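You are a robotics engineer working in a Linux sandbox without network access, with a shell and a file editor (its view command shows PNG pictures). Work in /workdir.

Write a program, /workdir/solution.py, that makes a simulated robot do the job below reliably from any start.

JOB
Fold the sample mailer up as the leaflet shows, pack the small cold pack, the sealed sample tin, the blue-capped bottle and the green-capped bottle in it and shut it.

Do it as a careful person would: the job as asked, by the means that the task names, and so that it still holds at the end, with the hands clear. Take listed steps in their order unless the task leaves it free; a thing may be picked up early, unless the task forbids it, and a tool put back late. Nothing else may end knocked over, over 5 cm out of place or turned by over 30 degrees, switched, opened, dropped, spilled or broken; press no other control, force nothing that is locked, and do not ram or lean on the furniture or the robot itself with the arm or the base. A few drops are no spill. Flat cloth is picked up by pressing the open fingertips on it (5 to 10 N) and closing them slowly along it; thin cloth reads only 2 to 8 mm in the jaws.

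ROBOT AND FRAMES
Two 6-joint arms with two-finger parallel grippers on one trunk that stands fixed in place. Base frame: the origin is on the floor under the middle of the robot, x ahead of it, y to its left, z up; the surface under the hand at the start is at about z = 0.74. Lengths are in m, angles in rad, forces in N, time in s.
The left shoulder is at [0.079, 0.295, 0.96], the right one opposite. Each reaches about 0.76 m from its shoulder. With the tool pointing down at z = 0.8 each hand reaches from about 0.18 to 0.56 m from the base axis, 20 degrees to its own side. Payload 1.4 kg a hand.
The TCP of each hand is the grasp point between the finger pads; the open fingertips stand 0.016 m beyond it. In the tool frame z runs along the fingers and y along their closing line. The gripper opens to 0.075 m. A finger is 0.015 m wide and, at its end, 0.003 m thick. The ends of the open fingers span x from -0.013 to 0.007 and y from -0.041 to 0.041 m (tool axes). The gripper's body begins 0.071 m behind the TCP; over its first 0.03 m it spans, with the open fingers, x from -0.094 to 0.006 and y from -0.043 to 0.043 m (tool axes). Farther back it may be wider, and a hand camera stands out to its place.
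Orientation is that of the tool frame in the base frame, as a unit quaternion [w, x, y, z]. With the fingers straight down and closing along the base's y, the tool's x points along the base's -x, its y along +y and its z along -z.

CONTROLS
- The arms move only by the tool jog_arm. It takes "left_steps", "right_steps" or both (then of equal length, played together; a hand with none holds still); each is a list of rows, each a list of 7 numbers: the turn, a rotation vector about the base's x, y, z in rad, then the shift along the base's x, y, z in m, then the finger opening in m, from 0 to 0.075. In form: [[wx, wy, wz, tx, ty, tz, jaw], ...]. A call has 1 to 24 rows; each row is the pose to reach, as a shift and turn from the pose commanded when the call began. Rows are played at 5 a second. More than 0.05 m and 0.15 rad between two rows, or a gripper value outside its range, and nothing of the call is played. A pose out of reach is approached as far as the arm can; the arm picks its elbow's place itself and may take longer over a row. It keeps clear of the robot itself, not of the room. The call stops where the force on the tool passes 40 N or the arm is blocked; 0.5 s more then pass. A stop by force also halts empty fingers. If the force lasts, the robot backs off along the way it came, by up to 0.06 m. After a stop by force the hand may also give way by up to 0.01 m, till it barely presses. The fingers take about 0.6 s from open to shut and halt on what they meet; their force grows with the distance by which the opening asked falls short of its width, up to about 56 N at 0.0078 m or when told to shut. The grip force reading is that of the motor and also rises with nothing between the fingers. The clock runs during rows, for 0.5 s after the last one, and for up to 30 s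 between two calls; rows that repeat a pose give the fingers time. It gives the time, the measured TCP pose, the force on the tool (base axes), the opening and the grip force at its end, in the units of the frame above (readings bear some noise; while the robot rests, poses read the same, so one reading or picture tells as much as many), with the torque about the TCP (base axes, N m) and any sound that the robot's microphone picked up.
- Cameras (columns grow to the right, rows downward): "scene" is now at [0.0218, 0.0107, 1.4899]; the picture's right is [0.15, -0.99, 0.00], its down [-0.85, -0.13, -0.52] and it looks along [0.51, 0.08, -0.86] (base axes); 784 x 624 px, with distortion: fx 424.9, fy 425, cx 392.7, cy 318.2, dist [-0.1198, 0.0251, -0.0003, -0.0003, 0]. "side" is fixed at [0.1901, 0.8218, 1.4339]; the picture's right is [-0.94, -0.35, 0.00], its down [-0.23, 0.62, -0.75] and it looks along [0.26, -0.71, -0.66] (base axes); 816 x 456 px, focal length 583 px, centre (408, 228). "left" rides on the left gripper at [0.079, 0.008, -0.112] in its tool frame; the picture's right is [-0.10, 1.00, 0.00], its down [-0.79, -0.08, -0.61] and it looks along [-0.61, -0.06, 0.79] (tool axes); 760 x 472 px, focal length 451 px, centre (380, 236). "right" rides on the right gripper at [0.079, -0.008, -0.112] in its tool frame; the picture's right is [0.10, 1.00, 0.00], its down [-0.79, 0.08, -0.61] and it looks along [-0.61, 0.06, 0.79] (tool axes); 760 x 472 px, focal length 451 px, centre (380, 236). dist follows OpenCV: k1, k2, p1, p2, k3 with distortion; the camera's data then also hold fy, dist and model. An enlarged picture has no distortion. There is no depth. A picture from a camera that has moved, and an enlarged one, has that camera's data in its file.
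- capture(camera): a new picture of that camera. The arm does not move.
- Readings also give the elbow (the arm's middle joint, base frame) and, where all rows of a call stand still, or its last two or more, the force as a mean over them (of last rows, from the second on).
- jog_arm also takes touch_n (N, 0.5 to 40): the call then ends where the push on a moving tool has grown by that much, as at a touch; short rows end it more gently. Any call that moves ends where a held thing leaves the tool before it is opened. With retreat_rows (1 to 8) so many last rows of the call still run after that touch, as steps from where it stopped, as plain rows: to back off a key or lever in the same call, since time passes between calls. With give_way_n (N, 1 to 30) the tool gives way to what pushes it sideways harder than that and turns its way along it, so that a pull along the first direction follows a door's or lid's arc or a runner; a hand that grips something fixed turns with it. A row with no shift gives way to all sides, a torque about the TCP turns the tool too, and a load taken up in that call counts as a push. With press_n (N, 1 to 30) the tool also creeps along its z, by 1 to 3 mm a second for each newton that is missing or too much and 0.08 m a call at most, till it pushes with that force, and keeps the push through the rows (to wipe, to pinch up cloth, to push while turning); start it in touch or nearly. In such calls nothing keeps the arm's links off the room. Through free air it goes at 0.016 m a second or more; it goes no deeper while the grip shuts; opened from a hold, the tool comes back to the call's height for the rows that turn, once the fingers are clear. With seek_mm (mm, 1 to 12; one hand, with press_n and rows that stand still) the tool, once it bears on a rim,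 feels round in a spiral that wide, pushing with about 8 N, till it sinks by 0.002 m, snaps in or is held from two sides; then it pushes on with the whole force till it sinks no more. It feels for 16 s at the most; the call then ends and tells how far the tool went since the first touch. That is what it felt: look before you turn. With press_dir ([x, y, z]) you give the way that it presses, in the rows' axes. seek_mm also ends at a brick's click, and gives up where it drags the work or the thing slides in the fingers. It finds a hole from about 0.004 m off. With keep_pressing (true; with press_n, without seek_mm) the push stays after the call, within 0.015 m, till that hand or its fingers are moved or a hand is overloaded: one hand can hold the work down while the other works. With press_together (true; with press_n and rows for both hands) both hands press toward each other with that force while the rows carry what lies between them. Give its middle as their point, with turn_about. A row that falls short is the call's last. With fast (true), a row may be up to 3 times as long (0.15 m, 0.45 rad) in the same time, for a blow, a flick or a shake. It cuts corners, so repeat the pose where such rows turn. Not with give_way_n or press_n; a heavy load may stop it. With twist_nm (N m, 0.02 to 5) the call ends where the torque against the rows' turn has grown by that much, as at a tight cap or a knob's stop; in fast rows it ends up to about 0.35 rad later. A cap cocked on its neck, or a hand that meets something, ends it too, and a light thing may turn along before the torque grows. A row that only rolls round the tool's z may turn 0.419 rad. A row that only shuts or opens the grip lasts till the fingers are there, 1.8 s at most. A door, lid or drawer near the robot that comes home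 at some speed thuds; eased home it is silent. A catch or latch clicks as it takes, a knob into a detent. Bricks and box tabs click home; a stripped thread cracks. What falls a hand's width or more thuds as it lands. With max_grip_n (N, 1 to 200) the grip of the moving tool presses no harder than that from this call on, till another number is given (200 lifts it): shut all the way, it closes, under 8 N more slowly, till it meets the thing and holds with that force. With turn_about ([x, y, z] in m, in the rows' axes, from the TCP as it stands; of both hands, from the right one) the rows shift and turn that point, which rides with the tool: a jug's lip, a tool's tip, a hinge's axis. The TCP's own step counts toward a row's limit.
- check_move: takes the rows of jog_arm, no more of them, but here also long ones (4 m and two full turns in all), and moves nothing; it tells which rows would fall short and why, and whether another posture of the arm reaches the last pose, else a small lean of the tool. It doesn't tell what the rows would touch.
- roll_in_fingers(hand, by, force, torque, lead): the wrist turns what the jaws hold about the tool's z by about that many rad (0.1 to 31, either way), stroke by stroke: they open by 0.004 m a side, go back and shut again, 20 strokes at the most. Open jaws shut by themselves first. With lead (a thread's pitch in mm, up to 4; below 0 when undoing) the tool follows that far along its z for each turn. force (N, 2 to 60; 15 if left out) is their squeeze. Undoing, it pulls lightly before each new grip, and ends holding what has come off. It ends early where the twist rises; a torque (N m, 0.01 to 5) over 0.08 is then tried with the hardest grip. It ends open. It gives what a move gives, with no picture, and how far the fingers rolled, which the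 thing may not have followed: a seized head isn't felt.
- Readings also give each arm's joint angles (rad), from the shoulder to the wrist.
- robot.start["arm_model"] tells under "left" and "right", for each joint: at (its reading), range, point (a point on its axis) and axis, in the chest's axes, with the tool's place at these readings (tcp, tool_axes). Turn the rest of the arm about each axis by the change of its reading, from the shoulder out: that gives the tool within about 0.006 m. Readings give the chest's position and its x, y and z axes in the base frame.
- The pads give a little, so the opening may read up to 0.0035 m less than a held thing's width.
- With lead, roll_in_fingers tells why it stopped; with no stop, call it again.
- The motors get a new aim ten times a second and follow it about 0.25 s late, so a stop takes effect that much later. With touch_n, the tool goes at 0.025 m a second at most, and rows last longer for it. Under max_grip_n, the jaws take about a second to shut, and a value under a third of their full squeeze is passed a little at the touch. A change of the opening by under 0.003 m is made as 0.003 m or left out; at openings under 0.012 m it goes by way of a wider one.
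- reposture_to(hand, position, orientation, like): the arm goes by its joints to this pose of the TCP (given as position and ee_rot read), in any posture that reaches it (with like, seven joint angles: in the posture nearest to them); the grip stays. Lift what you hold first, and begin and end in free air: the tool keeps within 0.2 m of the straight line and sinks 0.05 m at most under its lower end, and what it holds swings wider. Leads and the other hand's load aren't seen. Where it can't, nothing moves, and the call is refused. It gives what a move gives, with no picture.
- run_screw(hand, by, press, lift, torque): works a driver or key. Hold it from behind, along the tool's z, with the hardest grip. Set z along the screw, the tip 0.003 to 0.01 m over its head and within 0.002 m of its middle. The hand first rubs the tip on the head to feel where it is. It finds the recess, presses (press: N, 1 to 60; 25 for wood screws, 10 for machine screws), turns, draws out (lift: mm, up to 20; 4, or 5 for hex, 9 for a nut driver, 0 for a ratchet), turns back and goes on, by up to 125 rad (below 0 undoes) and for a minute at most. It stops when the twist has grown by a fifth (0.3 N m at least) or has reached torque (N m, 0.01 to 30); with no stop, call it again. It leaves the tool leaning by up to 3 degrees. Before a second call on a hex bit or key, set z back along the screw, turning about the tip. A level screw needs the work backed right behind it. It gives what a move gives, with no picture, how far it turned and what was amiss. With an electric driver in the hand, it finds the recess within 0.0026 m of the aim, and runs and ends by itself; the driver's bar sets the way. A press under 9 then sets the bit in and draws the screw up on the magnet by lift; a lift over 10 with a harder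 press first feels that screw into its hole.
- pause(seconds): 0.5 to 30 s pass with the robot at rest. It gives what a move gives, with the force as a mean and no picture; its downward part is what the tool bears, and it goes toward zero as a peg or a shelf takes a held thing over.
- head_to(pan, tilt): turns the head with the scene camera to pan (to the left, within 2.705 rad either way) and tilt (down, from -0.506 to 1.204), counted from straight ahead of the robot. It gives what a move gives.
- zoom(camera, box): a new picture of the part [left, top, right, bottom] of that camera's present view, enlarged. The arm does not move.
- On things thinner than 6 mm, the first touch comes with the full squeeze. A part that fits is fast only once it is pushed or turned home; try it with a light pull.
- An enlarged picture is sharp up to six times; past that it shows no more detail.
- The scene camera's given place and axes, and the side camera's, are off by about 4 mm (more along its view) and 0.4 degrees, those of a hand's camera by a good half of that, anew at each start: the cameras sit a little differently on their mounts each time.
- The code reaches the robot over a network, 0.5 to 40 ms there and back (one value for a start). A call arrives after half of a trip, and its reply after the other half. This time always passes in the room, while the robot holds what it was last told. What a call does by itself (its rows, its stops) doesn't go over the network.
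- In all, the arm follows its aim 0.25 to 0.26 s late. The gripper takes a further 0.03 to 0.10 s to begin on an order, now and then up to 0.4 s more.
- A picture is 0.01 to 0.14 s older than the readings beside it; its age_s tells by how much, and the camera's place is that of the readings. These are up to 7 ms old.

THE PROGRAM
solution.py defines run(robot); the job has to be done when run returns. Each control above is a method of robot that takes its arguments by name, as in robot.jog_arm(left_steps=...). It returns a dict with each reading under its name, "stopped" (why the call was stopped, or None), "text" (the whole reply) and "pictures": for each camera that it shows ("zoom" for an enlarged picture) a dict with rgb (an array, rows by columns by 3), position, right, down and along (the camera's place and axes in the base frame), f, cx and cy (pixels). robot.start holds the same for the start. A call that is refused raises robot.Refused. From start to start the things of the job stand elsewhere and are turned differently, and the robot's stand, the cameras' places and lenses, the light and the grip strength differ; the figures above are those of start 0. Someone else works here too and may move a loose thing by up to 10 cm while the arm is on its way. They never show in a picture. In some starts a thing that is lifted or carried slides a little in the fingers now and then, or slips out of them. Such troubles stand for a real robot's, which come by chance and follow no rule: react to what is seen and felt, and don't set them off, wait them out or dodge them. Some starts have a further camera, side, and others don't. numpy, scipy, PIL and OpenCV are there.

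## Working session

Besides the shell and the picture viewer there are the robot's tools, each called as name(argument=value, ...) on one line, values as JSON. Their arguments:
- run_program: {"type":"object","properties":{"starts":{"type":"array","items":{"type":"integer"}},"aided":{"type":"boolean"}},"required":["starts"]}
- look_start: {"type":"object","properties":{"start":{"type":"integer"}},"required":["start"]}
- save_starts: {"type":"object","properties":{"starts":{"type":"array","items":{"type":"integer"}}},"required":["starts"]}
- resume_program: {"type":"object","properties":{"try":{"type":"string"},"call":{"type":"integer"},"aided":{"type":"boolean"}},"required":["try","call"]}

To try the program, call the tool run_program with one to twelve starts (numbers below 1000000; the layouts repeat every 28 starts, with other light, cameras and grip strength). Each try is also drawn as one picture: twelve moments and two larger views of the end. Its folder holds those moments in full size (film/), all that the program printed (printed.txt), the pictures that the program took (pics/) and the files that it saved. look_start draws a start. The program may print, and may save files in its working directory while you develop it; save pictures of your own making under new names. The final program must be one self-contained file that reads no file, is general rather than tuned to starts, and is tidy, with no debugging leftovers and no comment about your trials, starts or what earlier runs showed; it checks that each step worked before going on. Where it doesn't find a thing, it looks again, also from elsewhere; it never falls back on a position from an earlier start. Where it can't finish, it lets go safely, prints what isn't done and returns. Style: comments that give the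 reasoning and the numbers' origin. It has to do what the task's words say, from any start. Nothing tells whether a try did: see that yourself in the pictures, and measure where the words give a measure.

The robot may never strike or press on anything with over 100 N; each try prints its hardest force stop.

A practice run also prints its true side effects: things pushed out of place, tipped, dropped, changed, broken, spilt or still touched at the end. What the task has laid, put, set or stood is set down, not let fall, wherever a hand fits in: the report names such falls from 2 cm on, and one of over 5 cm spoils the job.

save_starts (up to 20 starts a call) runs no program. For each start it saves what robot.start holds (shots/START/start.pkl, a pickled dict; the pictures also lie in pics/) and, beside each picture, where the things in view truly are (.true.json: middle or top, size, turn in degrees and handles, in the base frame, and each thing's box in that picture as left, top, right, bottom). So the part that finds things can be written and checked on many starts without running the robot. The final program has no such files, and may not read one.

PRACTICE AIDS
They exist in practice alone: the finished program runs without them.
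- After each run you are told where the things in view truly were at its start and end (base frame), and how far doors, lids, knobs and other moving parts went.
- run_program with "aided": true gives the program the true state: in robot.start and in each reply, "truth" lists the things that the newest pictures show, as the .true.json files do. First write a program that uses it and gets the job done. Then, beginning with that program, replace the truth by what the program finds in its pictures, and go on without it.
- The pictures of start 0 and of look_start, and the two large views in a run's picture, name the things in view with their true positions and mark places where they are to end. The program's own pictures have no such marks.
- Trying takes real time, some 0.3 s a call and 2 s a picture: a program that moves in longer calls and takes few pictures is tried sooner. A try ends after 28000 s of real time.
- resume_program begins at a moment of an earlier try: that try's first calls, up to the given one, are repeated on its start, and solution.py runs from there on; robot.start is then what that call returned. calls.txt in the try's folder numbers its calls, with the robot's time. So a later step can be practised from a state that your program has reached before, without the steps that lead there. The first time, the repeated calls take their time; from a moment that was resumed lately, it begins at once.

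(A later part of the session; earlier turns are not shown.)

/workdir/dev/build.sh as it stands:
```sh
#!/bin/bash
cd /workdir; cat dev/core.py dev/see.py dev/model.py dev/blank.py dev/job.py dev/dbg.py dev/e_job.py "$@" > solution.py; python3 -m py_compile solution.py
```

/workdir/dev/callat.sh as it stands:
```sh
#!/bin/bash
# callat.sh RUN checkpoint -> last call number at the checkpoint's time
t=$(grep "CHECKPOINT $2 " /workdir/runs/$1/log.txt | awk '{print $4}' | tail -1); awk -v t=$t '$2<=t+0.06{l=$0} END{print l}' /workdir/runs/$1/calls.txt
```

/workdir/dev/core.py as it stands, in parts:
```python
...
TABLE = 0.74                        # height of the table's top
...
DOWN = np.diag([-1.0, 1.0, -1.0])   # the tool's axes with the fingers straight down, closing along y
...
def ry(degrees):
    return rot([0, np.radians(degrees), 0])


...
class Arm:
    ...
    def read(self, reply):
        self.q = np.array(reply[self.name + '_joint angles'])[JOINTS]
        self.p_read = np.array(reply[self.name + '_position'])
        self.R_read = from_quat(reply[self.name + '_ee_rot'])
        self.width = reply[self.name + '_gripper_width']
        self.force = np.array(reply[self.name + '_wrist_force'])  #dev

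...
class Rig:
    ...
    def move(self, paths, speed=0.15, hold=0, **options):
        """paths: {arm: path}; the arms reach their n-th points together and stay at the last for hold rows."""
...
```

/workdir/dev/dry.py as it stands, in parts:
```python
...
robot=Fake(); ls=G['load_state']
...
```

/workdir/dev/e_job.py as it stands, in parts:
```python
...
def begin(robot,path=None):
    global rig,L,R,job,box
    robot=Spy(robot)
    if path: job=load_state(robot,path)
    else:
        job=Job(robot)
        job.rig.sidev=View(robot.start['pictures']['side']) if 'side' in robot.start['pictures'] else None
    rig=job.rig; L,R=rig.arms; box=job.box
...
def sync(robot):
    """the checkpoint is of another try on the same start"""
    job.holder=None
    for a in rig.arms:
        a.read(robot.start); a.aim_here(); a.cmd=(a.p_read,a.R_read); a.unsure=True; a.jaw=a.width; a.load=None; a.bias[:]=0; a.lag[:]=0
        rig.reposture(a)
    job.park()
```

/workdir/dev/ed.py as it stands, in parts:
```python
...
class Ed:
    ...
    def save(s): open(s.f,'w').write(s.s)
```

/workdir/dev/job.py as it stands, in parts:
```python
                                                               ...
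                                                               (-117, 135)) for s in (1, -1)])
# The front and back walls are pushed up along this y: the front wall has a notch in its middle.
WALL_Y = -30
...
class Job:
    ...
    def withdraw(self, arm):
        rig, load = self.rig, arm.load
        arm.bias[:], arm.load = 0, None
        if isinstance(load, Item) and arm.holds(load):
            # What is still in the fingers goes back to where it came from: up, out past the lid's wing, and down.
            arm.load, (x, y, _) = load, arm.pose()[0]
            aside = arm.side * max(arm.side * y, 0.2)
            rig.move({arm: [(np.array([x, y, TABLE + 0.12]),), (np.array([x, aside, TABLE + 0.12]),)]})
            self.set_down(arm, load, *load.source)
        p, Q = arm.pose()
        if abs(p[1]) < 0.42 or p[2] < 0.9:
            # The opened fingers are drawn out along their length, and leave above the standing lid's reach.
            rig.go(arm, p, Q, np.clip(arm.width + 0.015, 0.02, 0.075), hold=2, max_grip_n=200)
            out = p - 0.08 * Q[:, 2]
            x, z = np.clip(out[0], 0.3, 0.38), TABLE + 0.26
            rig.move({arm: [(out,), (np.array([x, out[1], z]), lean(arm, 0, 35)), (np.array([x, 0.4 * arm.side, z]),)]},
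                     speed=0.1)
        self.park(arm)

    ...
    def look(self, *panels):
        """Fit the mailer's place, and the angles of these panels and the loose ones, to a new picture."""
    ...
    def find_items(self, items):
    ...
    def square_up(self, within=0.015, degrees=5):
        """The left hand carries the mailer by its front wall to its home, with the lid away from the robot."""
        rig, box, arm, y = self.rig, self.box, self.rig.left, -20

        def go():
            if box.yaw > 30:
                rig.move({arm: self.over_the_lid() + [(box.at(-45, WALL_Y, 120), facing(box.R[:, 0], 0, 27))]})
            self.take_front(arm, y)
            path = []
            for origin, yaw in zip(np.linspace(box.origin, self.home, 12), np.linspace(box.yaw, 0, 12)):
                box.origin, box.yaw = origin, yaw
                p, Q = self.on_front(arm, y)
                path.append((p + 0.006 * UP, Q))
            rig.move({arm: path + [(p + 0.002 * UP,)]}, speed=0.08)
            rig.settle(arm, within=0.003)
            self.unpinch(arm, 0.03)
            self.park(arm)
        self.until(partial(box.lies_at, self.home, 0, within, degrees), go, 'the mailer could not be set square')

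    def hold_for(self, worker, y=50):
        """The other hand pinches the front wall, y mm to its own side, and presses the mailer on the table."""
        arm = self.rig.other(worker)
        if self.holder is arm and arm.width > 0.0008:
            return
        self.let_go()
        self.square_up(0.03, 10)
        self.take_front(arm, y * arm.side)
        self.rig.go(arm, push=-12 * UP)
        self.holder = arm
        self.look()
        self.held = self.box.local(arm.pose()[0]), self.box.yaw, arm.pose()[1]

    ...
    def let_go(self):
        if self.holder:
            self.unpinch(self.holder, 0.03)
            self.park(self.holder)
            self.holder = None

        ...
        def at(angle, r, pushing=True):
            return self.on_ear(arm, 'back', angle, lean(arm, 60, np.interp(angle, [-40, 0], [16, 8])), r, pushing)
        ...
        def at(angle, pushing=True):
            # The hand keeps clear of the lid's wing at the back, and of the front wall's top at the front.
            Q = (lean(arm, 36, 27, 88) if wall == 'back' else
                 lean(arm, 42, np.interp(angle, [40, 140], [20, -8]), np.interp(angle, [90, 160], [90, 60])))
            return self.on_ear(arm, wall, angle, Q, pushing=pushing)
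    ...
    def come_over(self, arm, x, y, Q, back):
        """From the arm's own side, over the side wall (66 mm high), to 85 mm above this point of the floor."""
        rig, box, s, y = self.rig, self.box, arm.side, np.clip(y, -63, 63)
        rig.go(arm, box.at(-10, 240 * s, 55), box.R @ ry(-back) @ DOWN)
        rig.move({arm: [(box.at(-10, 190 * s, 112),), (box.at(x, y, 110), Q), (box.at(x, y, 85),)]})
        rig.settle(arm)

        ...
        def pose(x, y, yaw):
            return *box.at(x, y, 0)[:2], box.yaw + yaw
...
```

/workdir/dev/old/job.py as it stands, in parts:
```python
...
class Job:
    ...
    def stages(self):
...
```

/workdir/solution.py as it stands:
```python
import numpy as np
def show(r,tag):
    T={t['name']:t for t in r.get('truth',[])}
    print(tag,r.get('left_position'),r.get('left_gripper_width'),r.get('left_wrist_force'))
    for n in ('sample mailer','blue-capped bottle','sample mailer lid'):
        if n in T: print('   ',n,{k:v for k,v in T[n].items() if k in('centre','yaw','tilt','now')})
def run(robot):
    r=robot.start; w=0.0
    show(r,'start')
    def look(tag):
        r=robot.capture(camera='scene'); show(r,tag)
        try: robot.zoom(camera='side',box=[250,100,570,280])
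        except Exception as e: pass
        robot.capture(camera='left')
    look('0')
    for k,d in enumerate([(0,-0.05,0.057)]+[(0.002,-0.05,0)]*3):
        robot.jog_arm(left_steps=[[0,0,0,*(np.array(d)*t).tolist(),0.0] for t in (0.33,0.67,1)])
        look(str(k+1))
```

View /tmp/m.png

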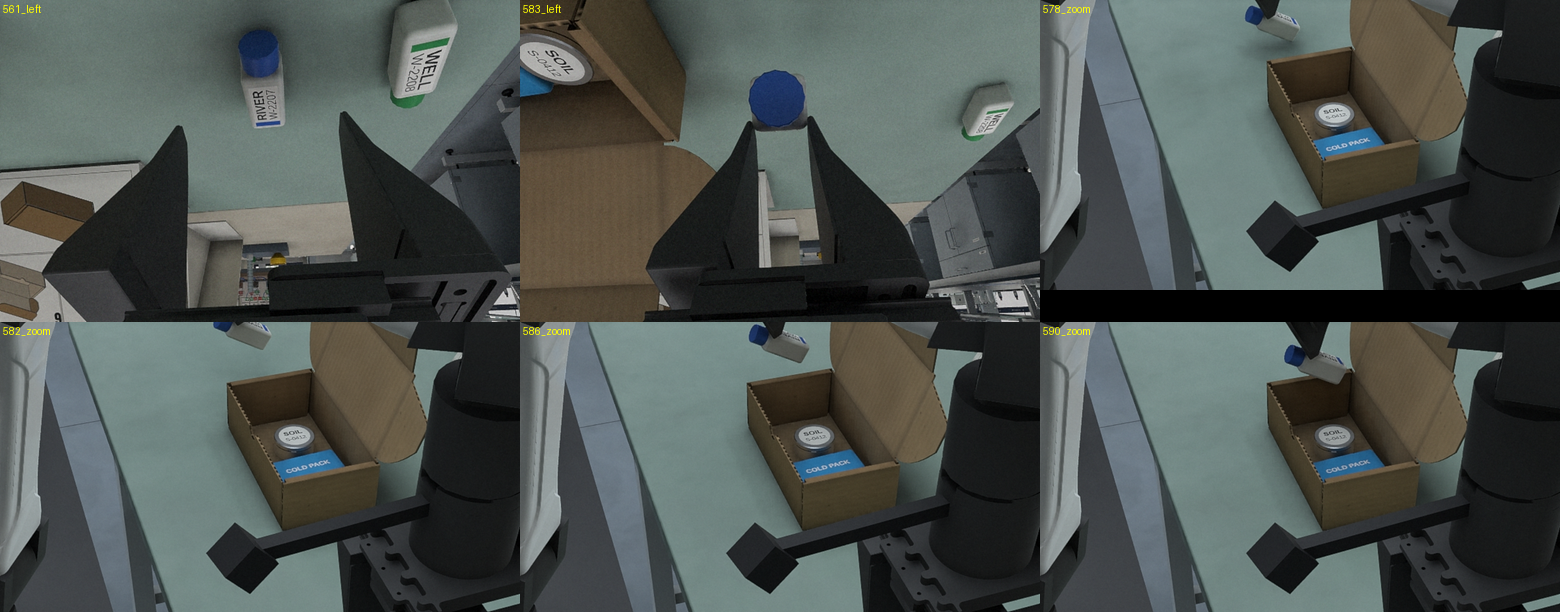

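```bash
cd /workdir; cat dev/ed.py | head -30; python3 - <<'E'
p='dev/job.py'; s=open(p).read()
def rep(a,b):
    global s
    assert s.count(a)==1,(s.count(a),a); s=s.replace(a,b)
rep('''        """From the arm's own side, over the side wall (66 mm high), to 85 mm above this point of the floor."""
        rig, box, s, y = self.rig, self.box, arm.side, np.clip(y, -63, 63)
        rig.go(arm, box.at(-10, 240 * s, 55), box.R @ ry(-back) @ DOWN)
        rig.move({arm: [(box.at(-10, 190 * s, 112),), (box.at(x, y, 110), Q), (box.at(x, y, 85),)]})
''','''        """From the arm's own side, over the side wall, to 85 mm above this point of the floor."""
        rig, box, s, y = self.rig, self.box, arm.side, np.clip(y, -63, 63)
        rig.go(arm, box.at(-10, 240 * s, 55), box.R @ ry(-back) @ DOWN)
        # The fingers' roots, 64 mm behind their tips, have to pass in front of the flap's edge.
        rig.move({arm: [(box.at(-25, 190 * s, CROSSING),), (box.at(-25, y, CROSSING), Q),
                        (box.at(x, y, CROSSING - 10),), (box.at(x, y, 85),)]})
''')
rep('''# The front and back walls are pushed up along this y''','''# The fingertips cross a wall (66 mm) this high: a thing that has slid and tilted in them hangs up to 55 mm lower.
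CROSSING = 130
# The front and back walls are pushed up along this y''')
rep('''            arm.load, (x, y, _) = load, arm.pose()[0]
            aside = arm.side * max(arm.side * y, 0.2)
            rig.move({arm: [(np.array([x, y, TABLE + 0.12]),), (np.array([x, aside, TABLE + 0.12]),)]})
''','''            arm.load, (x, y, _) = load, arm.pose()[0]
            aside, z = arm.side * max(arm.side * y, 0.2), TABLE + CROSSING / 1000
            rig.move({arm: [(np.array([x, y, z]),), (np.array([x, aside, z]),)]})
''')
rep('''        """The left hand carries the mailer by its front wall to its home, with the lid away from the robot."""
        rig, box, arm, y = self.rig, self.box, self.rig.left, -20

        def go():
            if box.yaw > 30:
''','''        """One hand carries the mailer by its front wall to its home, with the lid away from the robot."""
        rig, box = self.rig, self.box

        def go():
            # Only the left wrist rolls far enough for the quarter turn. It pinches the wall beside the notch.
            arm = rig.right if box.yaw <= 30 and box.origin[1] < -0.06 else rig.left
            y = -20 * arm.side
            if box.yaw > 30:
''')
rep('''            self.let_go()
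            self.find_items([item])
''','''            self.let_go()
            self.square_up(0.04, 10)
            self.find_items([item])
''')
open(p,'w').write(s)
E
cat > dev/e_all.py <<'E'
PEEK=False
@guard
def run(robot):
    begin(robot); stages()
E
dev/build.sh dev/e_all.py; python3 dev/dry.py 2>&1 | grep -E "miss|==|FAILED|DONE|Error" | tail -40
```

```text
import re
class Ed:
    def __init__(s,f): s.f='/workdir/dev/'+f; s.s=open(s.f).read()
    def rep(s,a,b,n=1):
        assert s.s.count(a)>=1 and (n is None or s.s.count(a)==n),(a,s.s.count(a))
        s.s=s.s.replace(a,b); return s
    def func(s,name,new,top=False):
        m=re.search(r'^def %s\(.*?(?=\n\n\S|\Z)'%name if top else r'^    def %s\(.*?(?=\n    def |\n    @|\n    # ---|\n\n\S|\Z)'%name,s.s,re.S|re.M); assert m,name
        s.s=s.s[:m.start()]+new.strip('\n')+'\n'+s.s[m.end():] if new else s.s[:m.start()]+s.s[m.end()+1:]
        return s
    def save(s): open(s.f,'w').write(s.s)
== survey
== cal_left
== cal_right
== make_room
== turn_blank
== keep_room
== lift_edges
== back_wall
== front_wall
== square_up
== rb_ear
== rf_ear
== lb_ear
== lf_ear
== side_walls
== pack0
== pack1
== pack2
== pack3
== flap
== left_wing
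== right_wing
== shut
DONE
DONE
```

```bash
cd /workdir; python3 - <<'E'
import sys; sys.path.insert(0,'dev')
from ed import Ed
Ed('job.py').rep("(box.at(x, y, CROSSING - 10),), (box.at(x, y, 85),)]})","(box.at(x, y, 110),), (box.at(x, y, 85),)]})").save()
E
dev/build.sh dev/e_all.py
```

```text
(no output)
```

run_program(starts=[510,502,511,601,602,603], aided=true)

```text
start 510: the program ran to its end; ended at 1316 s after 723 calls; force stops 0; side effects: none; picture: runs/091_start510/film.png
truly, at the start (base frame, m): sample mailer middle [0.485, -0.007, 0.741], turned 90.0 degrees; small cold pack middle [0.334, -0.455, 0.749], turned 20.0 degrees; sample mailer inside top [0.481, -0.007, 0.743], turned 90.0 degrees; sealed sample tin middle [0.367, -0.276, 0.751], turned 4.0 degrees; blue-capped bottle middle [0.342, 0.286, 0.753], turned 143.0 degrees; green-capped bottle middle [0.276, 0.156, 0.753], turned -105.0 degrees; sample mailer left back ear middle [0.401, -0.131, 0.741], turned to 0.0 degrees (shut 90.0, open 0.0); sample mailer left lid wing middle [0.315, -0.124, 0.741], turned to 0.0 degrees (shut 90.0, open 0.0); sample mailer left wall top middle [0.487, -0.178, 0.741], turned to 0.0 degrees (shut 90.0, open 0.0); sample mailer left outer wall middle [0.486, -0.143, 0.741], turned to -0.0 degrees (shut 90.0, open 0.0); sample mailer left inner wall middle [0.487, -0.214, 0.741], turned to 0.0 degrees (shut 90.0, open 0.0); sample mailer right lid wing middle [0.313, 0.108, 0.741], turned to 0.0 degrees (shut 90.0, open 0.0); sample mailer tuck flap middle [0.233, -0.009, 0.741], turned to -0.0 degrees (shut 90.0, open 0.0); sample mailer lid middle [0.314, -0.008, 0.741], turned to -0.0 degrees (shut 90.0, open 0.0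); sample mailer back wall middle [0.399, -0.007, 0.741], turned to -0.0 degrees (shut 90.0, open 0.0); sample mailer right back ear middle [0.399, 0.117, 0.741], turned to 0.0 degrees (shut 90.0, open 0.0)
truly, at the end (base frame, m): sample mailer middle [0.424, -0.006, 0.741], turned -88.0 degrees; small cold pack middle [0.428, -0.033, 0.752], turned 3.0 degrees; sample mailer inside top [0.428, -0.005, 0.743], turned -88.0 degrees; sealed sample tin middle [0.429, 0.018, 0.754], turned -3.0 degrees; blue-capped bottle middle [0.433, -0.073, 0.756], turned -179.0 degrees; green-capped bottle middle [0.426, 0.064, 0.756], turned 2.0 degrees; sample mailer right wall top middle [0.427, -0.106, 0.806], turned to 90.8 degrees (shut 90.0, open 0.0); sample mailer right front ear middle [0.397, -0.107, 0.773], turned to 89.5 degrees (shut 90.0, open 0.0); sample mailer left wall top middle [0.42, 0.095, 0.807], turned to 89.0 degrees (shut 90.0, open 0.0); sample mailer right outer wall middle [0.427, -0.109, 0.774], turned to 89.6 degrees (shut 90.0, open 0.0); sample mailer left front ear middle [0.39, 0.093, 0.773], turned to 89.5 degrees (shut 90.0, open 0.0); sample mailer right inner wall middle [0.427, -0.102, 0.774], turned to 88.6 degrees (shut 90.0, open 0.0); sample mailer left outer wall middle [0.42, 0.098, 0.774], turned to 89.6 degrees (shut 90.0, open 0.0); sample mailer right lid wing middle [0.428, -0.098, 0.78], turned to 89.7 degrees (shut 90.0, open 0.0); sample mailer left inner wall middle [0.421, 0.091, 0.775], turned to 90.4 degrees (shut 90.0, open 0.0)
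truly, parts that move: sample mailer left back ear turns from 90 (shut) to 0 (open) degrees: 0 at the start, -76.1 to 146.6 on the way, 89.5 at the end; sample mailer left lid wing turns from 90 (shut) to 0 (open) degrees: 0 at the start, 0 to 156 on the way, 89.6 at the end; sample mailer left wall top turns from 90 (shut) to 0 (open) degrees: 0 at the start, 0 to 99.2 on the way, 89 at the end; sample mailer left outer wall turns from 90 (shut) to 0 (open) degrees: -0 at the start, -0 to 90.4 on the way, 89.6 at the end; sample mailer left inner wall turns from 90 (shut) to 0 (open) degrees: 0 at the start, -0.1 to 111.2 on the way, 90.4 at the end; sample mailer right lid wing turns from 90 (shut) to 0 (open) degrees: 0 at the start, -6.5 to 155.7 on the way, 89.7 at the end; sample mailer tuck flap turns from 90 (shut) to 0 (open) degrees: -0 at the start, -0 to 120 on the way, 88.1 at the end; sample mailer lid turns from 90 (shut) to 0 (open) degrees: -0 at the start, -45.7 to 91.5 on the way, 91.5 at the end
DONE

start 502: the program ran to its end; ended at 1207 s after 656 calls; force stops 0; side effects: none; picture: runs/091_start502/film.png
truly, at the start (base frame, m): sample mailer middle [0.474, 0.065, 0.741], turned -68.0 degrees; small cold pack middle [0.528, -0.297, 0.749], turned -101.0 degrees; sample mailer inside top [0.477, 0.067, 0.743], turned -68.0 degrees; sealed sample tin middle [0.479, -0.167, 0.751], turned -170.0 degrees; blue-capped bottle middle [0.536, 0.375, 0.753], turned -171.0 degrees; green-capped bottle middle [0.444, 0.385, 0.753], turned 87.0 degrees; sample mailer left front ear middle [0.349, 0.149, 0.741], turned to -0.0 degrees (shut 90.0, open 0.0); sample mailer left outer wall middle [0.423, 0.192, 0.741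], turned to -0.0 degrees (shut 90.0, open 0.0); sample mailer left wall top middle [0.41, 0.225, 0.741], turned to 0.0 degrees (shut 90.0, open 0.0); sample mailer left inner wall middle [0.397, 0.258, 0.741], turned to 0.0 degrees (shut 90.0, open 0.0); sample mailer front wall middle [0.394, 0.033, 0.741], turned to 0.0 degrees (shut 90.0, open 0.0); sample mailer left back ear middle [0.507, 0.212, 0.741], turned to 0.0 degrees (shut 90.0, open 0.0); sample mailer right front ear middle [0.44, -0.081, 0.741], turned to -0.0 degrees (shut 90.0, open 0.0); sample mailer back wall middle [0.554, 0.098, 0.741], turned to -0.0 degrees (shut 90.0, open 0.0); sample mailer left lid wing middle [0.59, 0.237, 0.741], turned to 0.0 degrees (shut 90.0, open 0.0); sample mailer right outer wall middle [0.524, -0.061, 0.741], turned to -0.0 degrees (shut 90.0, open 0.0)
truly, at the end (base frame, m): sample mailer middle [0.435, 0.0, 0.741], turned -91.0 degrees; small cold pack middle [0.442, -0.027, 0.752], turned 177.0 degrees; sample mailer inside top [0.439, 0.0, 0.743], turned -91.0 degrees; sealed sample tin middle [0.447, 0.023, 0.754], turned 168.0 degrees; blue-capped bottle middle [0.441, -0.066, 0.756], turned 177.0 degrees; green-capped bottle middle [0.442, 0.068, 0.756], turned -1.0 degrees; sample mailer left wall top middle [0.436, 0.1, 0.807], turned to 90.1 degrees (shut 90.0, open 0.0); sample mailer left front ear middle [0.405, 0.101, 0.773], turned to 89.5 degrees (shut 90.0, open 0.0); sample mailer right wall top middle [0.433, -0.1, 0.807], turned to 89.7 degrees (shut 90.0, open 0.0); sample mailer left outer wall middle [0.436, 0.104, 0.774], turned to 89.6 degrees (shut 90.0, open 0.0); sample mailer right front ear middle [0.403, -0.1, 0.773], turned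 to 89.5 degrees (shut 90.0, open 0.0); sample mailer left inner wall middle [0.436, 0.096, 0.775], turned to 89.3 degrees (shut 90.0, open 0.0); sample mailer left lid wing middle [0.437, 0.092, 0.78], turned to 89.2 degrees (shut 90.0, open 0.0); sample mailer right outer wall middle [0.433, -0.103, 0.774], turned to 89.6 degrees (shut 90.0, open 0.0)
truly, parts that move: sample mailer left front ear turns from 90 (shut) to 0 (open) degrees: -0 at the start, -75.1 to 142.5 on the way, 89.5 at the end; sample mailer left outer wall turns from 90 (shut) to 0 (open) degrees: -0 at the start, -0.6 to 90.4 on the way, 89.6 at the end; sample mailer left wall top turns from 90 (shut) to 0 (open) degrees: 0 at the start, -0.1 to 99.6 on the way, 90.1 at the end; sample mailer left inner wall turns from 90 (shut) to 0 (open) degrees: 0 at the start, 0 to 106.6 on the way, 89.3 at the end; sample mailer front wall turns from 90 (shut) to 0 (open) degrees: 0 at the start, 0 to 160.2 on the way, 89.3 at the end; sample mailer left back ear turns from 90 (shut) to 0 (open) degrees: 0 at the start, -71.8 to 151 on the way, 89.5 at the end; sample mailer right front ear turns from 90 (shut) to 0 (open) degrees: -0 at the start, -75.1 to 145.7 on the way, 89.5 at the end; sample mailer back wall turns from 90 (shut) to 0 (open) degrees: -0 at the start, -0.1 to 159.1 on the way, 91 at the end
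DONE

start 511: the program ran to its end; ended at 1170 s after 628 calls; force stops 0; side effects: none; picture: runs/091_start511/film.png
truly, at the start (base frame, m): sample mailer middle [0.428, -0.019, 0.741], turned -92.0 degrees; small cold pack middle [0.541, -0.385, 0.749], turned -165.0 degrees; sample mailer inside top [0.432, -0.019, 0.743], turned -92.0 degrees; sealed sample tin middle [0.587, -0.238, 0.751], turned 45.0 degrees; blue-capped bottle middle [0.308, 0.208, 0.753], turned -66.0 degrees; green-capped bottle middle [0.409, 0.379, 0.753], turned -124.0 degrees; sample mailer right front ear middle [0.338, -0.139, 0.741], turned to -0.0 degrees (shut 90.0, open 0.0); sample mailer right wall top middle [0.421, -0.191, 0.741], turned to 0.0 degrees (shut 90.0, open 0.0); sample mailer right outer wall middle [0.423, -0.155, 0.741], turned to -0.0 degrees (shut 90.0, open 0.0); sample mailer right inner wall middle [0.42, -0.226, 0.741], turned to 0.0 degrees (shut 90.0, open 0.0); sample mailer left front ear middle [0.348, 0.108, 0.741], turned to -0.0 degrees (shut 90.0, open 0.0); sample mailer left outer wall middle [0.433, 0.117, 0.741], turned to -0.0 degrees (shut 90.0, open 0.0); sample mailer front wall middle [0.342, -0.016, 0.741], turned to 0.0 degrees (shut 90.0, open 0.0); sample mailer right back ear middle [0.508, -0.146, 0.741], turned to 0.0 degrees (shut 90.0, open 0.0); sample mailer left wall top middle [0.435, 0.153, 0.741], turned to 0.0 degrees (shut 90.0, open 0.0); sample mailer left inner wall middle [0.436, 0.188, 0.741], turned to 0.0 degrees (shut 90.0, open 0.0)
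truly, at the end (base frame, m): sample mailer middle [0.434, 0.008, 0.741], turned -89.0 degrees; small cold pack middle [0.44, -0.016, 0.752], turned -178.0 degrees; sample mailer inside top [0.438, 0.008, 0.743], turned -89.0 degrees; sealed sample tin middle [0.445, 0.035, 0.754], turned 41.0 degrees; blue-capped bottle middle [0.44, -0.058, 0.756], turned 1.0 degrees; green-capped bottle middle [0.446, 0.076, 0.756], turned 179.0 degrees; sample mailer left wall top middle [0.432, 0.108, 0.807], turned to 90.3 degrees (shut 90.0, open 0.0); sample mailer right wall top middle [0.437, -0.093, 0.807], turned to 89.9 degrees (shut 90.0, open 0.0); sample mailer left front ear middle [0.401, 0.107, 0.773], turned to 89.5 degrees (shut 90.0, open 0.0); sample mailer left outer wall middle [0.432, 0.111, 0.774], turned to 89.6 degrees (shut 90.0, open 0.0); sample mailer right front ear middle [0.406, -0.093, 0.773], turned to 89.5 degrees (shut 90.0, open 0.0); sample mailer left inner wall middle [0.432, 0.104, 0.775], turned to 89.0 degrees (shut 90.0, open 0.0); sample mailer right outer wall middle [0.437, -0.096, 0.774], turned to 89.6 degrees (shut 90.0, open 0.0); sample mailer left lid wing middle [0.433, 0.1, 0.78], turned to 89.2 degrees (shut 90.0, open 0.0)
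truly, parts that move: sample mailer right front ear turns from 90 (shut) to 0 (open) degrees: -0 at the start, -74.7 to 143 on the way, 89.5 at the end; sample mailer right wall top turns from 90 (shut) to 0 (open) degrees: 0 at the start, 0 to 99.3 on the way, 89.9 at the end; sample mailer right outer wall turns from 90 (shut) to 0 (open) degrees: -0 at the start, -0 to 90.4 on the way, 89.6 at the end; sample mailer right inner wall turns from 90 (shut) to 0 (open) degrees: 0 at the start, -0.1 to 105 on the way, 89.4 at the end; sample mailer left front ear turns from 90 (shut) to 0 (open) degrees: -0 at the start, -74.7 to 143.6 on the way, 89.5 at the end; sample mailer left outer wall turns from 90 (shut) to 0 (open) degrees: -0 at the start, -0.6 to 90.4 on the way, 89.6 at the end; sample mailer front wall turns from 90 (shut) to 0 (open) degrees: 0 at the start, 0 to 160 on the way, 89.4 at the end; sample mailer right back ear turns from 90 (shut) to 0 (open) degrees: 0 at the start, -68.4 to 145.7 on the way, 89.5 at the end
DONE

start 601: the program ran to its end; ended at 1166 s after 653 calls; force stops 0; side effects: none; picture: runs/091_start601/film.png
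truly, at the start (base frame, m): sample mailer middle [0.316, -0.072, 0.741], turned -43.0 degrees; small cold pack middle [0.347, -0.351, 0.749], turned 126.0 degrees; sample mailer inside top [0.319, -0.069, 0.743], turned -43.0 degrees; sealed sample tin middle [0.453, -0.367, 0.751], turned 7.0 degrees; blue-capped bottle middle [0.252, 0.169, 0.753], turned -158.0 degrees; green-capped bottle middle [0.285, 0.329, 0.753], turned -34.0 degrees; sample mailer right front ear middle [0.348, -0.219, 0.741], turned to -0.0 degrees (shut 90.0, open 0.0); sample mailer left back ear middle [0.284, 0.075, 0.741], turned to 0.0 degrees (shut 90.0, open 0.0); sample mailer left outer wall middle [0.217, 0.021, 0.741], turned to -0.0 degrees (shut 90.0, open 0.0); sample mailer right outer wall middle [0.416, -0.165, 0.741], turned to -0.0 degrees (shut 90.0, open 0.0); sample mailer right wall top middle [0.442, -0.189, 0.741], turned to 0.0 degrees (shut 90.0, open 0.0); sample mailer left wall top middle [0.191, 0.046, 0.741], turned to -0.0 degrees (shut 90.0, open 0.0); sample mailer right inner wall middle [0.467, -0.214, 0.741], turned to 0.0 degrees (shut 90.0, open 0.0); sample mailer back wall middle [0.376, -0.009, 0.741], turned to -0.0 degrees (shut 90.0, open 0.0); sample mailer left inner wall middle [0.165, 0.07, 0.741], turned to -0.0 degrees (shut 90.0, open 0.0); sample mailer left lid wing middle [0.349, 0.132, 0.741], turned to 0.0 degrees (shut 90.0, open 0.0)
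truly, at the end (base frame, m): sample mailer middle [0.435, -0.003, 0.741], turned -88.0 degrees; small cold pack middle [0.445, -0.032, 0.752], turned -178.0 degrees; sample mailer inside top [0.439, -0.003, 0.743], turned -88.0 degrees; sealed sample tin middle [0.439, 0.018, 0.754], turned 16.0 degrees; blue-capped bottle middle [0.446, -0.071, 0.756], turned -178.0 degrees; green-capped bottle middle [0.439, 0.065, 0.756], turned 2.0 degrees; sample mailer right wall top middle [0.438, -0.103, 0.807], turned to 90.1 degrees (shut 90.0, open 0.0); sample mailer left wall top middle [0.432, 0.097, 0.807], turned to 90.0 degrees (shut 90.0, open 0.0); sample mailer right front ear middle [0.407, -0.104, 0.773], turned to 89.5 degrees (shut 90.0, open 0.0); sample mailer left front ear middle [0.401, 0.096, 0.773], turned to 89.5 degrees (shut 90.0, open 0.0); sample mailer right outer wall middle [0.438, -0.107, 0.774], turned to 89.6 degrees (shut 90.0, open 0.0); sample mailer left outer wall middle [0.431, 0.1, 0.774], turned to 89.6 degrees (shut 90.0, open 0.0); sample mailer right inner wall middle [0.438, -0.1, 0.775], turned to 89.3 degrees (shut 90.0, open 0.0)
truly, parts that move: sample mailer right front ear turns from 90 (shut) to 0 (open) degrees: -0 at the start, -75.8 to 144.9 on the way, 89.5 at the end; sample mailer left back ear turns from 90 (shut) to 0 (open) degrees: 0 at the start, -72.6 to 144.4 on the way, 89.5 at the end; sample mailer left outer wall turns from 90 (shut) to 0 (open) degrees: -0 at the start, -0 to 90.4 on the way, 89.6 at the end; sample mailer right outer wall turns from 90 (shut) to 0 (open) degrees: -0 at the start, -0 to 90.4 on the way, 89.6 at the end; sample mailer right wall top turns from 90 (shut) to 0 (open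) degrees: 0 at the start, -0.1 to 99.5 on the way, 90.1 at the end; sample mailer left wall top turns from 90 (shut) to 0 (open) degrees: -0 at the start, -0.1 to 99.4 on the way, 90 at the end; sample mailer right inner wall turns from 90 (shut) to 0 (open) degrees: 0 at the start, 0 to 106.4 on the way, 89.3 at the end; sample mailer back wall turns from 90 (shut) to 0 (open) degrees: -0 at the start, -0.1 to 159.4 on the way, 91 at the end
DONE

start 602: the program ran to its end; ended at 1205 s after 641 calls; force stops 0; side effects: none; picture: runs/091_start602/film.png
truly, at the start (base frame, m): sample mailer middle [0.439, -0.015, 0.741], turned -75.0 degrees; small cold pack middle [0.535, -0.364, 0.749], turned 71.0 degrees; sample mailer inside top [0.443, -0.014, 0.743], turned -75.0 degrees; sealed sample tin middle [0.311, -0.276, 0.751], turned -124.0 degrees; blue-capped bottle middle [0.64, 0.221, 0.753], turned 99.0 degrees; green-capped bottle middle [0.689, 0.292, 0.753], turned 5.0 degrees; sample mailer right front ear middle [0.389, -0.156, 0.741], turned to -0.0 degrees (shut 90.0, open 0.0); sample mailer right outer wall middle [0.474, -0.146, 0.741], turned to -0.0 degrees (shut 90.0, open 0.0); sample mailer right wall top middle [0.483, -0.181, 0.741], turned to 0.0 degrees (shut 90.0, open 0.0); sample mailer front wall middle [0.356, -0.037, 0.741], turned to 0.0 degrees (shut 90.0, open 0.0); sample mailer right inner wall middle [0.493, -0.215, 0.741], turned to 0.0 degrees (shut 90.0, open 0.0); sample mailer right back ear middle [0.553, -0.112, 0.741], turned to 0.0 degrees (shut 90.0, open 0.0); sample mailer back wall middle [0.523, 0.008, 0.741], turned to -0.0 degrees (shut 90.0, open 0.0); sample mailer left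 front ear middle [0.325, 0.083, 0.741], turned to -0.0 degrees (shut 90.0, open 0.0); sample mailer left outer wall middle [0.404, 0.117, 0.741], turned to -0.0 degrees (shut 90.0, open 0.0); sample mailer right lid wing middle [0.635, -0.083, 0.741], turned to 0.0 degrees (shut 90.0, open 0.0)
truly, at the end (base frame, m): sample mailer middle [0.421, -0.013, 0.741], turned -87.0 degrees; small cold pack middle [0.429, -0.035, 0.752], turned 4.0 degrees; sample mailer inside top [0.425, -0.013, 0.743], turned -87.0 degrees; sealed sample tin middle [0.43, 0.016, 0.754], turned -130.0 degrees; blue-capped bottle middle [0.429, -0.077, 0.756], turned -179.0 degrees; green-capped bottle middle [0.424, 0.057, 0.756], turned 1.0 degrees; sample mailer right wall top middle [0.425, -0.113, 0.806], turned to 90.6 degrees (shut 90.0, open 0.0); sample mailer right front ear middle [0.395, -0.115, 0.773], turned to 89.5 degrees (shut 90.0, open 0.0); sample mailer left wall top middle [0.416, 0.087, 0.807], turned to 89.9 degrees (shut 90.0, open 0.0); sample mailer right outer wall middle [0.426, -0.117, 0.774], turned to 89.6 degrees (shut 90.0, open 0.0); sample mailer left front ear middle [0.386, 0.085, 0.773], turned to 89.5 degrees (shut 90.0, open 0.0); sample mailer right inner wall middle [0.425, -0.11, 0.774], turned to 88.8 degrees (shut 90.0, open 0.0); sample mailer left outer wall middle [0.416, 0.09, 0.774], turned to 89.6 degrees (shut 90.0, open 0.0); sample mailer right lid wing middle [0.426, -0.105, 0.78], turned to 89.2 degrees (shut 90.0, open 0.0)
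truly, parts that move: sample mailer right front ear turns from 90 (shut) to 0 (open) degrees: -0 at the start, -74.3 to 144.1 on the way, 89.5 at the end; sample mailer right outer wall turns from 90 (shut) to 0 (open) degrees: -0 at the start, -0 to 90.4 on the way, 89.6 at the end; sample mailer right wall top turns from 90 (shut) to 0 (open) degrees: 0 at the start, 0 to 99.2 on the way, 90.6 at the end; sample mailer front wall turns from 90 (shut) to 0 (open) degrees: 0 at the start, 0 to 159.9 on the way, 89.4 at the end; sample mailer right inner wall turns from 90 (shut) to 0 (open) degrees: 0 at the start, -0.1 to 106 on the way, 88.8 at the end; sample mailer right back ear turns from 90 (shut) to 0 (open) degrees: 0 at the start, -73.7 to 144.4 on the way, 89.5 at the end; sample mailer back wall turns from 90 (shut) to 0 (open) degrees: -0 at the start, -0.1 to 159.7 on the way, 91 at the end; sample mailer left front ear turns from 90 (shut) to 0 (open) degrees: -0 at the start, -74.3 to 146.7 on the way, 89.5 at the end
DONE

start 603: the program ran to its end; ended at 1238 s after 661 calls; force stops 0; side effects: none; picture: runs/091_start603/film.png
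truly, at the start (base frame, m): sample mailer middle [0.437, 0.048, 0.741], turned -109.0 degrees; small cold pack middle [0.55, -0.334, 0.749], turned 143.0 degrees; sample mailer inside top [0.441, 0.047, 0.743], turned -109.0 degrees; sealed sample tin middle [0.392, -0.266, 0.751], turned -170.0 degrees; blue-capped bottle middle [0.364, 0.338, 0.753], turned 157.0 degrees; green-capped bottle middle [0.553, 0.348, 0.753], turned 91.0 degrees; sample mailer front wall middle [0.355, 0.076, 0.741], turned to 0.0 degrees (shut 90.0, open 0.0); sample mailer left front ear middle [0.396, 0.193, 0.741], turned to -0.0 degrees (shut 90.0, open 0.0); sample mailer right front ear middle [0.316, -0.041, 0.741], turned to -0.0 degrees (shut 90.0, open 0.0); sample mailer left outer wall middle [0.481, 0.177, 0.741], turned to -0.0 degrees (shut 90.0, open 0.0); sample mailer left wall top middle [0.493, 0.211, 0.741], turned to 0.0 degrees (shut 90.0, open 0.0); sample mailer left inner wall middle [0.504, 0.244, 0.741], turned to 0.0 degrees (shut 90.0, open 0.0); sample mailer right outer wall middle [0.393, -0.08, 0.741], turned to -0.0 degrees (shut 90.0, open 0.0); sample mailer back wall middle [0.519, 0.02, 0.741], turned to -0.0 degrees (shut 90.0, open 0.0); sample mailer left back ear middle [0.557, 0.138, 0.741], turned to 0.0 degrees (shut 90.0, open 0.0); sample mailer right wall top middle [0.381, -0.114, 0.741], turned to 0.0 degrees (shut 90.0, open 0.0)
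truly, at the end (base frame, m): sample mailer middle [0.441, -0.001, 0.741], turned -90.0 degrees; small cold pack middle [0.449, -0.026, 0.752], turned 178.0 degrees; sample mailer inside top [0.445, -0.001, 0.743], turned -90.0 degrees; blue-capped bottle middle [0.452, -0.068, 0.756], turned 178.0 degrees; green-capped bottle middle [0.449, 0.067, 0.756], turned 0.0 degrees; sample mailer right wall top middle [0.441, -0.102, 0.807], turned to 90.3 degrees (shut 90.0, open 0.0); sample mailer right front ear middle [0.411, -0.102, 0.773], turned to 89.5 degrees (shut 90.0, open 0.0); sample mailer right outer wall middle [0.441, -0.105, 0.774], turned to 89.6 degrees (shut 90.0, open 0.0); sample mailer left wall top middle [0.44, 0.099, 0.807], turned to 89.5 degrees (shut 90.0, open 0.0); sample mailer right inner wall middle [0.441, -0.098, 0.775], turned to 89.1 degrees (shut 90.0, open 0.0); sample mailer left front ear middle [0.409, 0.099, 0.773], turned to 89.5 degrees (shut 90.0, open 0.0); sample mailer right lid wing middle [0.443, -0.093, 0.78], turned to 89.6 degrees (shut 90.0, open 0.0)
truly, parts that move: sample mailer front wall turns from 90 (shut) to 0 (open) degrees: 0 at the start, 0 to 159.9 on the way, 89.4 at the end; sample mailer left front ear turns from 90 (shut) to 0 (open) degrees: -0 at the start, -74.4 to 143.7 on the way, 89.5 at the end; sample mailer right front ear turns from 90 (shut) to 0 (open) degrees: -0 at the start, -74.4 to 145.5 on the way, 89.5 at the end; sample mailer left outer wall turns from 90 (shut) to 0 (open) degrees: -0 at the start, -0.5 to 90.4 on the way, 89.6 at the end; sample mailer left wall top turns from 90 (shut) to 0 (open) degrees: 0 at the start, 0 to 99.3 on the way, 89.5 at the end; sample mailer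 left inner wall turns from 90 (shut) to 0 (open) degrees: 0 at the start, -0.1 to 109.9 on the way, 89.8 at the end; sample mailer right outer wall turns from 90 (shut) to 0 (open) degrees: -0 at the start, -0 to 90.4 on the way, 89.6 at the end; sample mailer back wall turns from 90 (shut) to 0 (open) degrees: -0 at the start, -0.2 to 159.6 on the way, 91 at the end
DONE
```

```bash
cd /workdir; for s in 510 502 511 601 602 603; do echo "#$s"; grep -E "RETREAT|reply:|regrasp|miss" runs/091_start$s/log.txt | grep -v "heard: click" | cut -c1-170 | sort | uniq -c | sort -rn | head -8; done; sed -n '/== pack0/,/== flap/p' runs/091_start510/log.txt | cut -c1-150 | grep -v "packed?"
```

```text
#510
      2 RETREAT
      1   reply: stopped in row 2 (right hand): the held thing left the tool; the commanded pose is now the measured one
      1   reply: stopped in row 2 (left hand): the held thing left the tool; the commanded pose is now the measured one
      1   reply: stopped in row 1 (right hand): the held thing left the tool; the commanded pose is now the measured one
      1   reply: stopped in row 1 (left hand): the held thing left the tool; the commanded pose is now the measured one
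#502
      1   reply: stopped in row 2 (right hand): the held thing left the tool; the commanded pose is now the measured one
#511
      1   reply: stopped in row 2 (right hand): the held thing left the tool; the commanded pose is now the measured one
#601
      1 RETREAT
      1   reply: stopped in row 5 (left hand): the held thing left the tool; the commanded pose is now the measured one
      1   reply: stopped in row 2 (left hand): the held thing left the tool; the commanded pose is now the measured one
#602
      1 RETREAT
      1   span 0.0672  miss right 0.023 [0.74 1.29 0.71 1.48 2.16 0.77]
      1   reply: stopped in row 2 (right hand): the held thing left the tool; the commanded pose is now the measured one
      1   miss right 0.024 [0.51 0.66 1.6  0.71 1.64 0.52]
      1   miss right 0.023 [0.74 1.29 0.71 1.48 2.16 0.77]
#603
      1   reply: stopped in row 2 (right hand): the held thing left the tool; the commanded pose is now the measured one
== pack0
  score cold pack 0.05 0.92
  fill cold pack 0.89
  fill cold pack 0.92
  found cold pack [1.875 2.25  0.   ] 21 (21, 14)
  picked 0.0497 [ 3.3064 -2.7464  0.8824]
LOOK t900 [ 0.428 -0.006] 0.7 q1.00 err [2 0] 0.7 F=28/nan lid=-23/nan | RIW=88 RWT=91
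  lowered [  3.0655 -24.1603  15.8361] [  4.  -24.   15.1] 0.0497
  placed [  7.9871 -23.9033  16.1234] 0.0497 22
LOOK t923 [ 0.428 -0.006] 0.7 q1.00 err [2 0] 0.7 F=28/nan lid=-23/nan | RIW=88 RWT=91
  fill cold pack 0.7
  lies cold pack [  3.1 -23.2   0. ] -39 48
CHECKPOINT pack0 time 922.9
== pack1
  score sample tin 0.05 0.92
  fill sample tin 0.91
  fill sample tin 0.97
  found sample tin [3.375 0.    0.   ] 0 (-19, 28)
  picked 0.0486 [ 0.5864  0.8887 -0.2084]
LOOK t938 [ 0.428 -0.006] 0.7 q0.99 err [2 0] 0.7 F=28/nan lid=-23/-21 | FW=89 RIW=88 RWT=91
  lowered [ 3.142  36.5894 13.2048] [ 4.  35.  12.9] 0.0486
  placed [ 7.9435 28.5803 13.7441] 0.0486 28
LOOK t962 [ 0.428 -0.006] 0.7 q1.00 err [2 0] 0.7 F=28/nan lid=-23/nan | RIW=88 RWT=91
  fill sample tin 0.97
  lies sample tin [ 6.5 29.   0. ] -18 53
CHECKPOINT pack1 time 962.4
== pack2
  score blue-capped bottle 0.026 0.69
  fill blue-capped bottle 0.76
  fill blue-capped bottle 0.89
  found blue-capped bottle [ 1.5 -1.5  0. ] 179 (-1, 28)
  picked 0.0255 [ 1.0102  0.0284 -0.9805]
LOOK t981 [ 0.428 -0.006] 0.6 q0.99 err [2 0] 0.6 F=28/27 lid=-23/-21 | FW=89 LIW=90
  lowered [  3.0139 -73.699   23.4273] [  4.  -73.   20.7] 0.0255
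  placed [  8.185  -68.4884  23.5265] 0.0255 28
LOOK t1006 [ 0.428 -0.006] 0.7 q0.99 err [2 0] 0.7 F=28/nan lid=-23/nan | RIW=88 RWT=91
  fill blue-capped bottle 0.76
  lies blue-capped bottle [  7.6 -66.6 178.5] -30 80
CHECKPOINT pack2 time 1005.5
== pack3
  score green-capped bottle 0.026 0.62
  fill green-capped bottle 0.61
  fill green-capped bottle 0.73
  found green-capped bottle [ 3.75  -0.375  0.   ] 8 (8, 28)
  picked 0.0255 [3.4446 2.1246 0.4706]
LOOK t1022 [ 0.428 -0.006] 0.7 q0.98 err [2 0] 0.7 F=28/27 lid=-23/-21 | LIW=90
  reply: stopped in row 1 (left hand): the held thing left the tool; the commanded pose is now the measured one
  stopped: [(array([-0.17,  0.89,  1.29,  0.53,  1.52, -0.02]), array([-3.6, -0.8,  0. ]))]
RETREAT
LOOK t1032 [ 0.428 -0.006] 0.7 q0.99 err [2 0] 0.7 F=28/nan lid=-23/nan | RIW=88 RWT=91
  score green-capped bottle 0.026 0.63
  fill green-capped bottle 0.61
  fill green-capped bottle 0.0
  found green-capped bottle [0. 0. 0.] 10 False
RETREAT
LOOK t1045 [ 0.428 -0.006] 0.7 q0.99 err [2 0] 0.7 F=28/nan lid=-23/nan | RIW=88 RWT=91
  score green-capped bottle 0.026 0.61
  fill green-capped bottle 0.58
  fill green-capped bottle 0.67
  found green-capped bottle [ 4.5   -0.375  0.   ] 8 (8, 38)
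  picked 0.0255 [ 0.5533 -1.2539 -0.5325]
aside green-capped bottle [0.6    0.3475 0.7517] 0.005
LOOK t1070 [ 0.428 -0.006] 0.7 q0.99 err [2 0] 0.7 F=28/nan lid=-23/nan | RIW=88 RWT=91
  score green-capped bottle 0.026 0.63
  fill green-capped bottle 0.59
  fill green-capped bottle 0.75
  found green-capped bottle [ 3.   -0.75  0.  ] 4 (4, 28)
  picked 0.0255 [-0.684  -0.4702 -2.5023]
LOOK t1087 [ 0.428 -0.006] 0.7 q0.99 err [2 0] 0.7 F=28/27 lid=-23/-21 | FW=89 LIW=90
  lowered [ 3.6596 71.2001 24.3901] [ 4.  73.  24.7] 0.0255
  placed [ 7.427  68.3516 25.1037] 0.0255 28
LOOK t1110 [ 0.428 -0.006] 0.7 q0.98 err [2 0] 0.7 F=28/nan lid=-23/nan | RIW=88 RWT=91
  fill green-capped bottle 0.72
  lies green-capped bottle [ 5.7 69.   0. ] -31 82
CHECKPOINT pack3 time 1109.5
== flap
```

```bash
cd /workdir; for s in 601 602; do echo "#$s"; grep -B7 -A6 -E "RETREAT|miss right" runs/091_start$s/log.txt | cut -c1-170; done; dev/callat.sh 091_start510 pack1; sed -n 543,547p runs/088_start510/calls.txt
```

```text
#601
  fill green-capped bottle 0.65
  fill green-capped bottle 0.74
  found green-capped bottle [-1.5    0.375  0.   ] 5 (5, 14)
  picked 0.0256 [0.1003 0.5443 1.56  ]
LOOK t910 [ 0.429 -0.004] -0.3 q0.97 err [-6  3] -0.3 F=19/17 lid=-19/-17 | FW=89 LIW=89 LWT=90
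  reply: stopped in row 5 (left hand): the held thing left the tool; the commanded pose is now the measured one
  stopped: [(array([0.18, 0.38, 2.11, 0.26, 1.62, 0.18]), array([-0.5, -0.5,  0.2]))]
RETREAT
LOOK t923 [ 0.429 -0.004] -0.3 q0.98 err [-6  3] -0.3 F=19/nan lid=-19/nan | LWT=90 RIW=89 RWT=90
  packed? green-capped bottle 1.5
  score green-capped bottle 0.026 0.74
  fill green-capped bottle 0.69
  fill green-capped bottle 0.71
  found green-capped bottle [-1.125  0.     0.   ] 343 (-17, 28)
#602
  fill blue-capped bottle 0.71
  score sample tin 0.05 0.92
  fill sample tin 0.95
  score cold pack 0.05 0.92
  fill cold pack 0.88
CHECKPOINT keep_room time 166.8
== lift_edges
  span 0.0672  miss right 0.023 [0.74 1.29 0.71 1.48 2.16 0.77]
  top 0.0605
  miss right 0.023 [0.74 1.29 0.71 1.48 2.16 0.77]
  miss right 0.024 [0.51 0.66 1.6  0.71 1.64 0.52]
LOOK t194 [0.378 0.006] 87.5 q0.99 err [4 5] 0.5 FW=9/nan | 
  span 0.0648  top 0.0595
LOOK t221 [0.378 0.004] 87.4 q0.99 err [4 5] 0.4 FW=21/nan | 
  span 0.0695  top 0.0382
LOOK t246 [0.379 0.007] 87.5 q0.97 err [4 5] 0.5 FW=20/nan F=9/10 | 
  span 0.0672  top 0.0541
--
  packed? green-capped bottle 1.5
  packed? green-capped bottle 1.51
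  score green-capped bottle 0.026 0.62
  fill green-capped bottle 0.52
  fill green-capped bottle 0.72
  found green-capped bottle [-2.625  0.     0.   ] 1 (1, 28)
  picked 0.0 [-7.344   1.8398 -7.2763]
RETREAT
LOOK t948 [ 0.426 -0.004] 1.8 q0.99 err [4 6] -0.2 F=23/nan lid=-20/nan | LWT=90 RWT=91
  packed? green-capped bottle 1.5
  score green-capped bottle 0.026 0.62
  fill green-capped bottle 0.51
  fill green-capped bottle 0.72
  found green-capped bottle [-1.125  0.75   0.   ] -1 (-1, 28)
517 962.4 s zoom
543 988.3 s jog_arm
544 990.0 s jog_arm
545 990.8 s jog_arm
546 990.8 s zoom
547 991.2 s zoom
```

```bash
cd /workdir; cat > dev/e_sq.py <<'E'
PEEK=False
@guard
def run(robot):
    begin(robot,'/workdir/runs/091_start510/state_pack1.pkl'); sync(robot); job.look(); stages('pack2')
E
dev/build.sh dev/e_sq.py; ls runs/091_start510/state_pack1.pkl
```

```text
runs/091_start510/state_pack1.pkl
```

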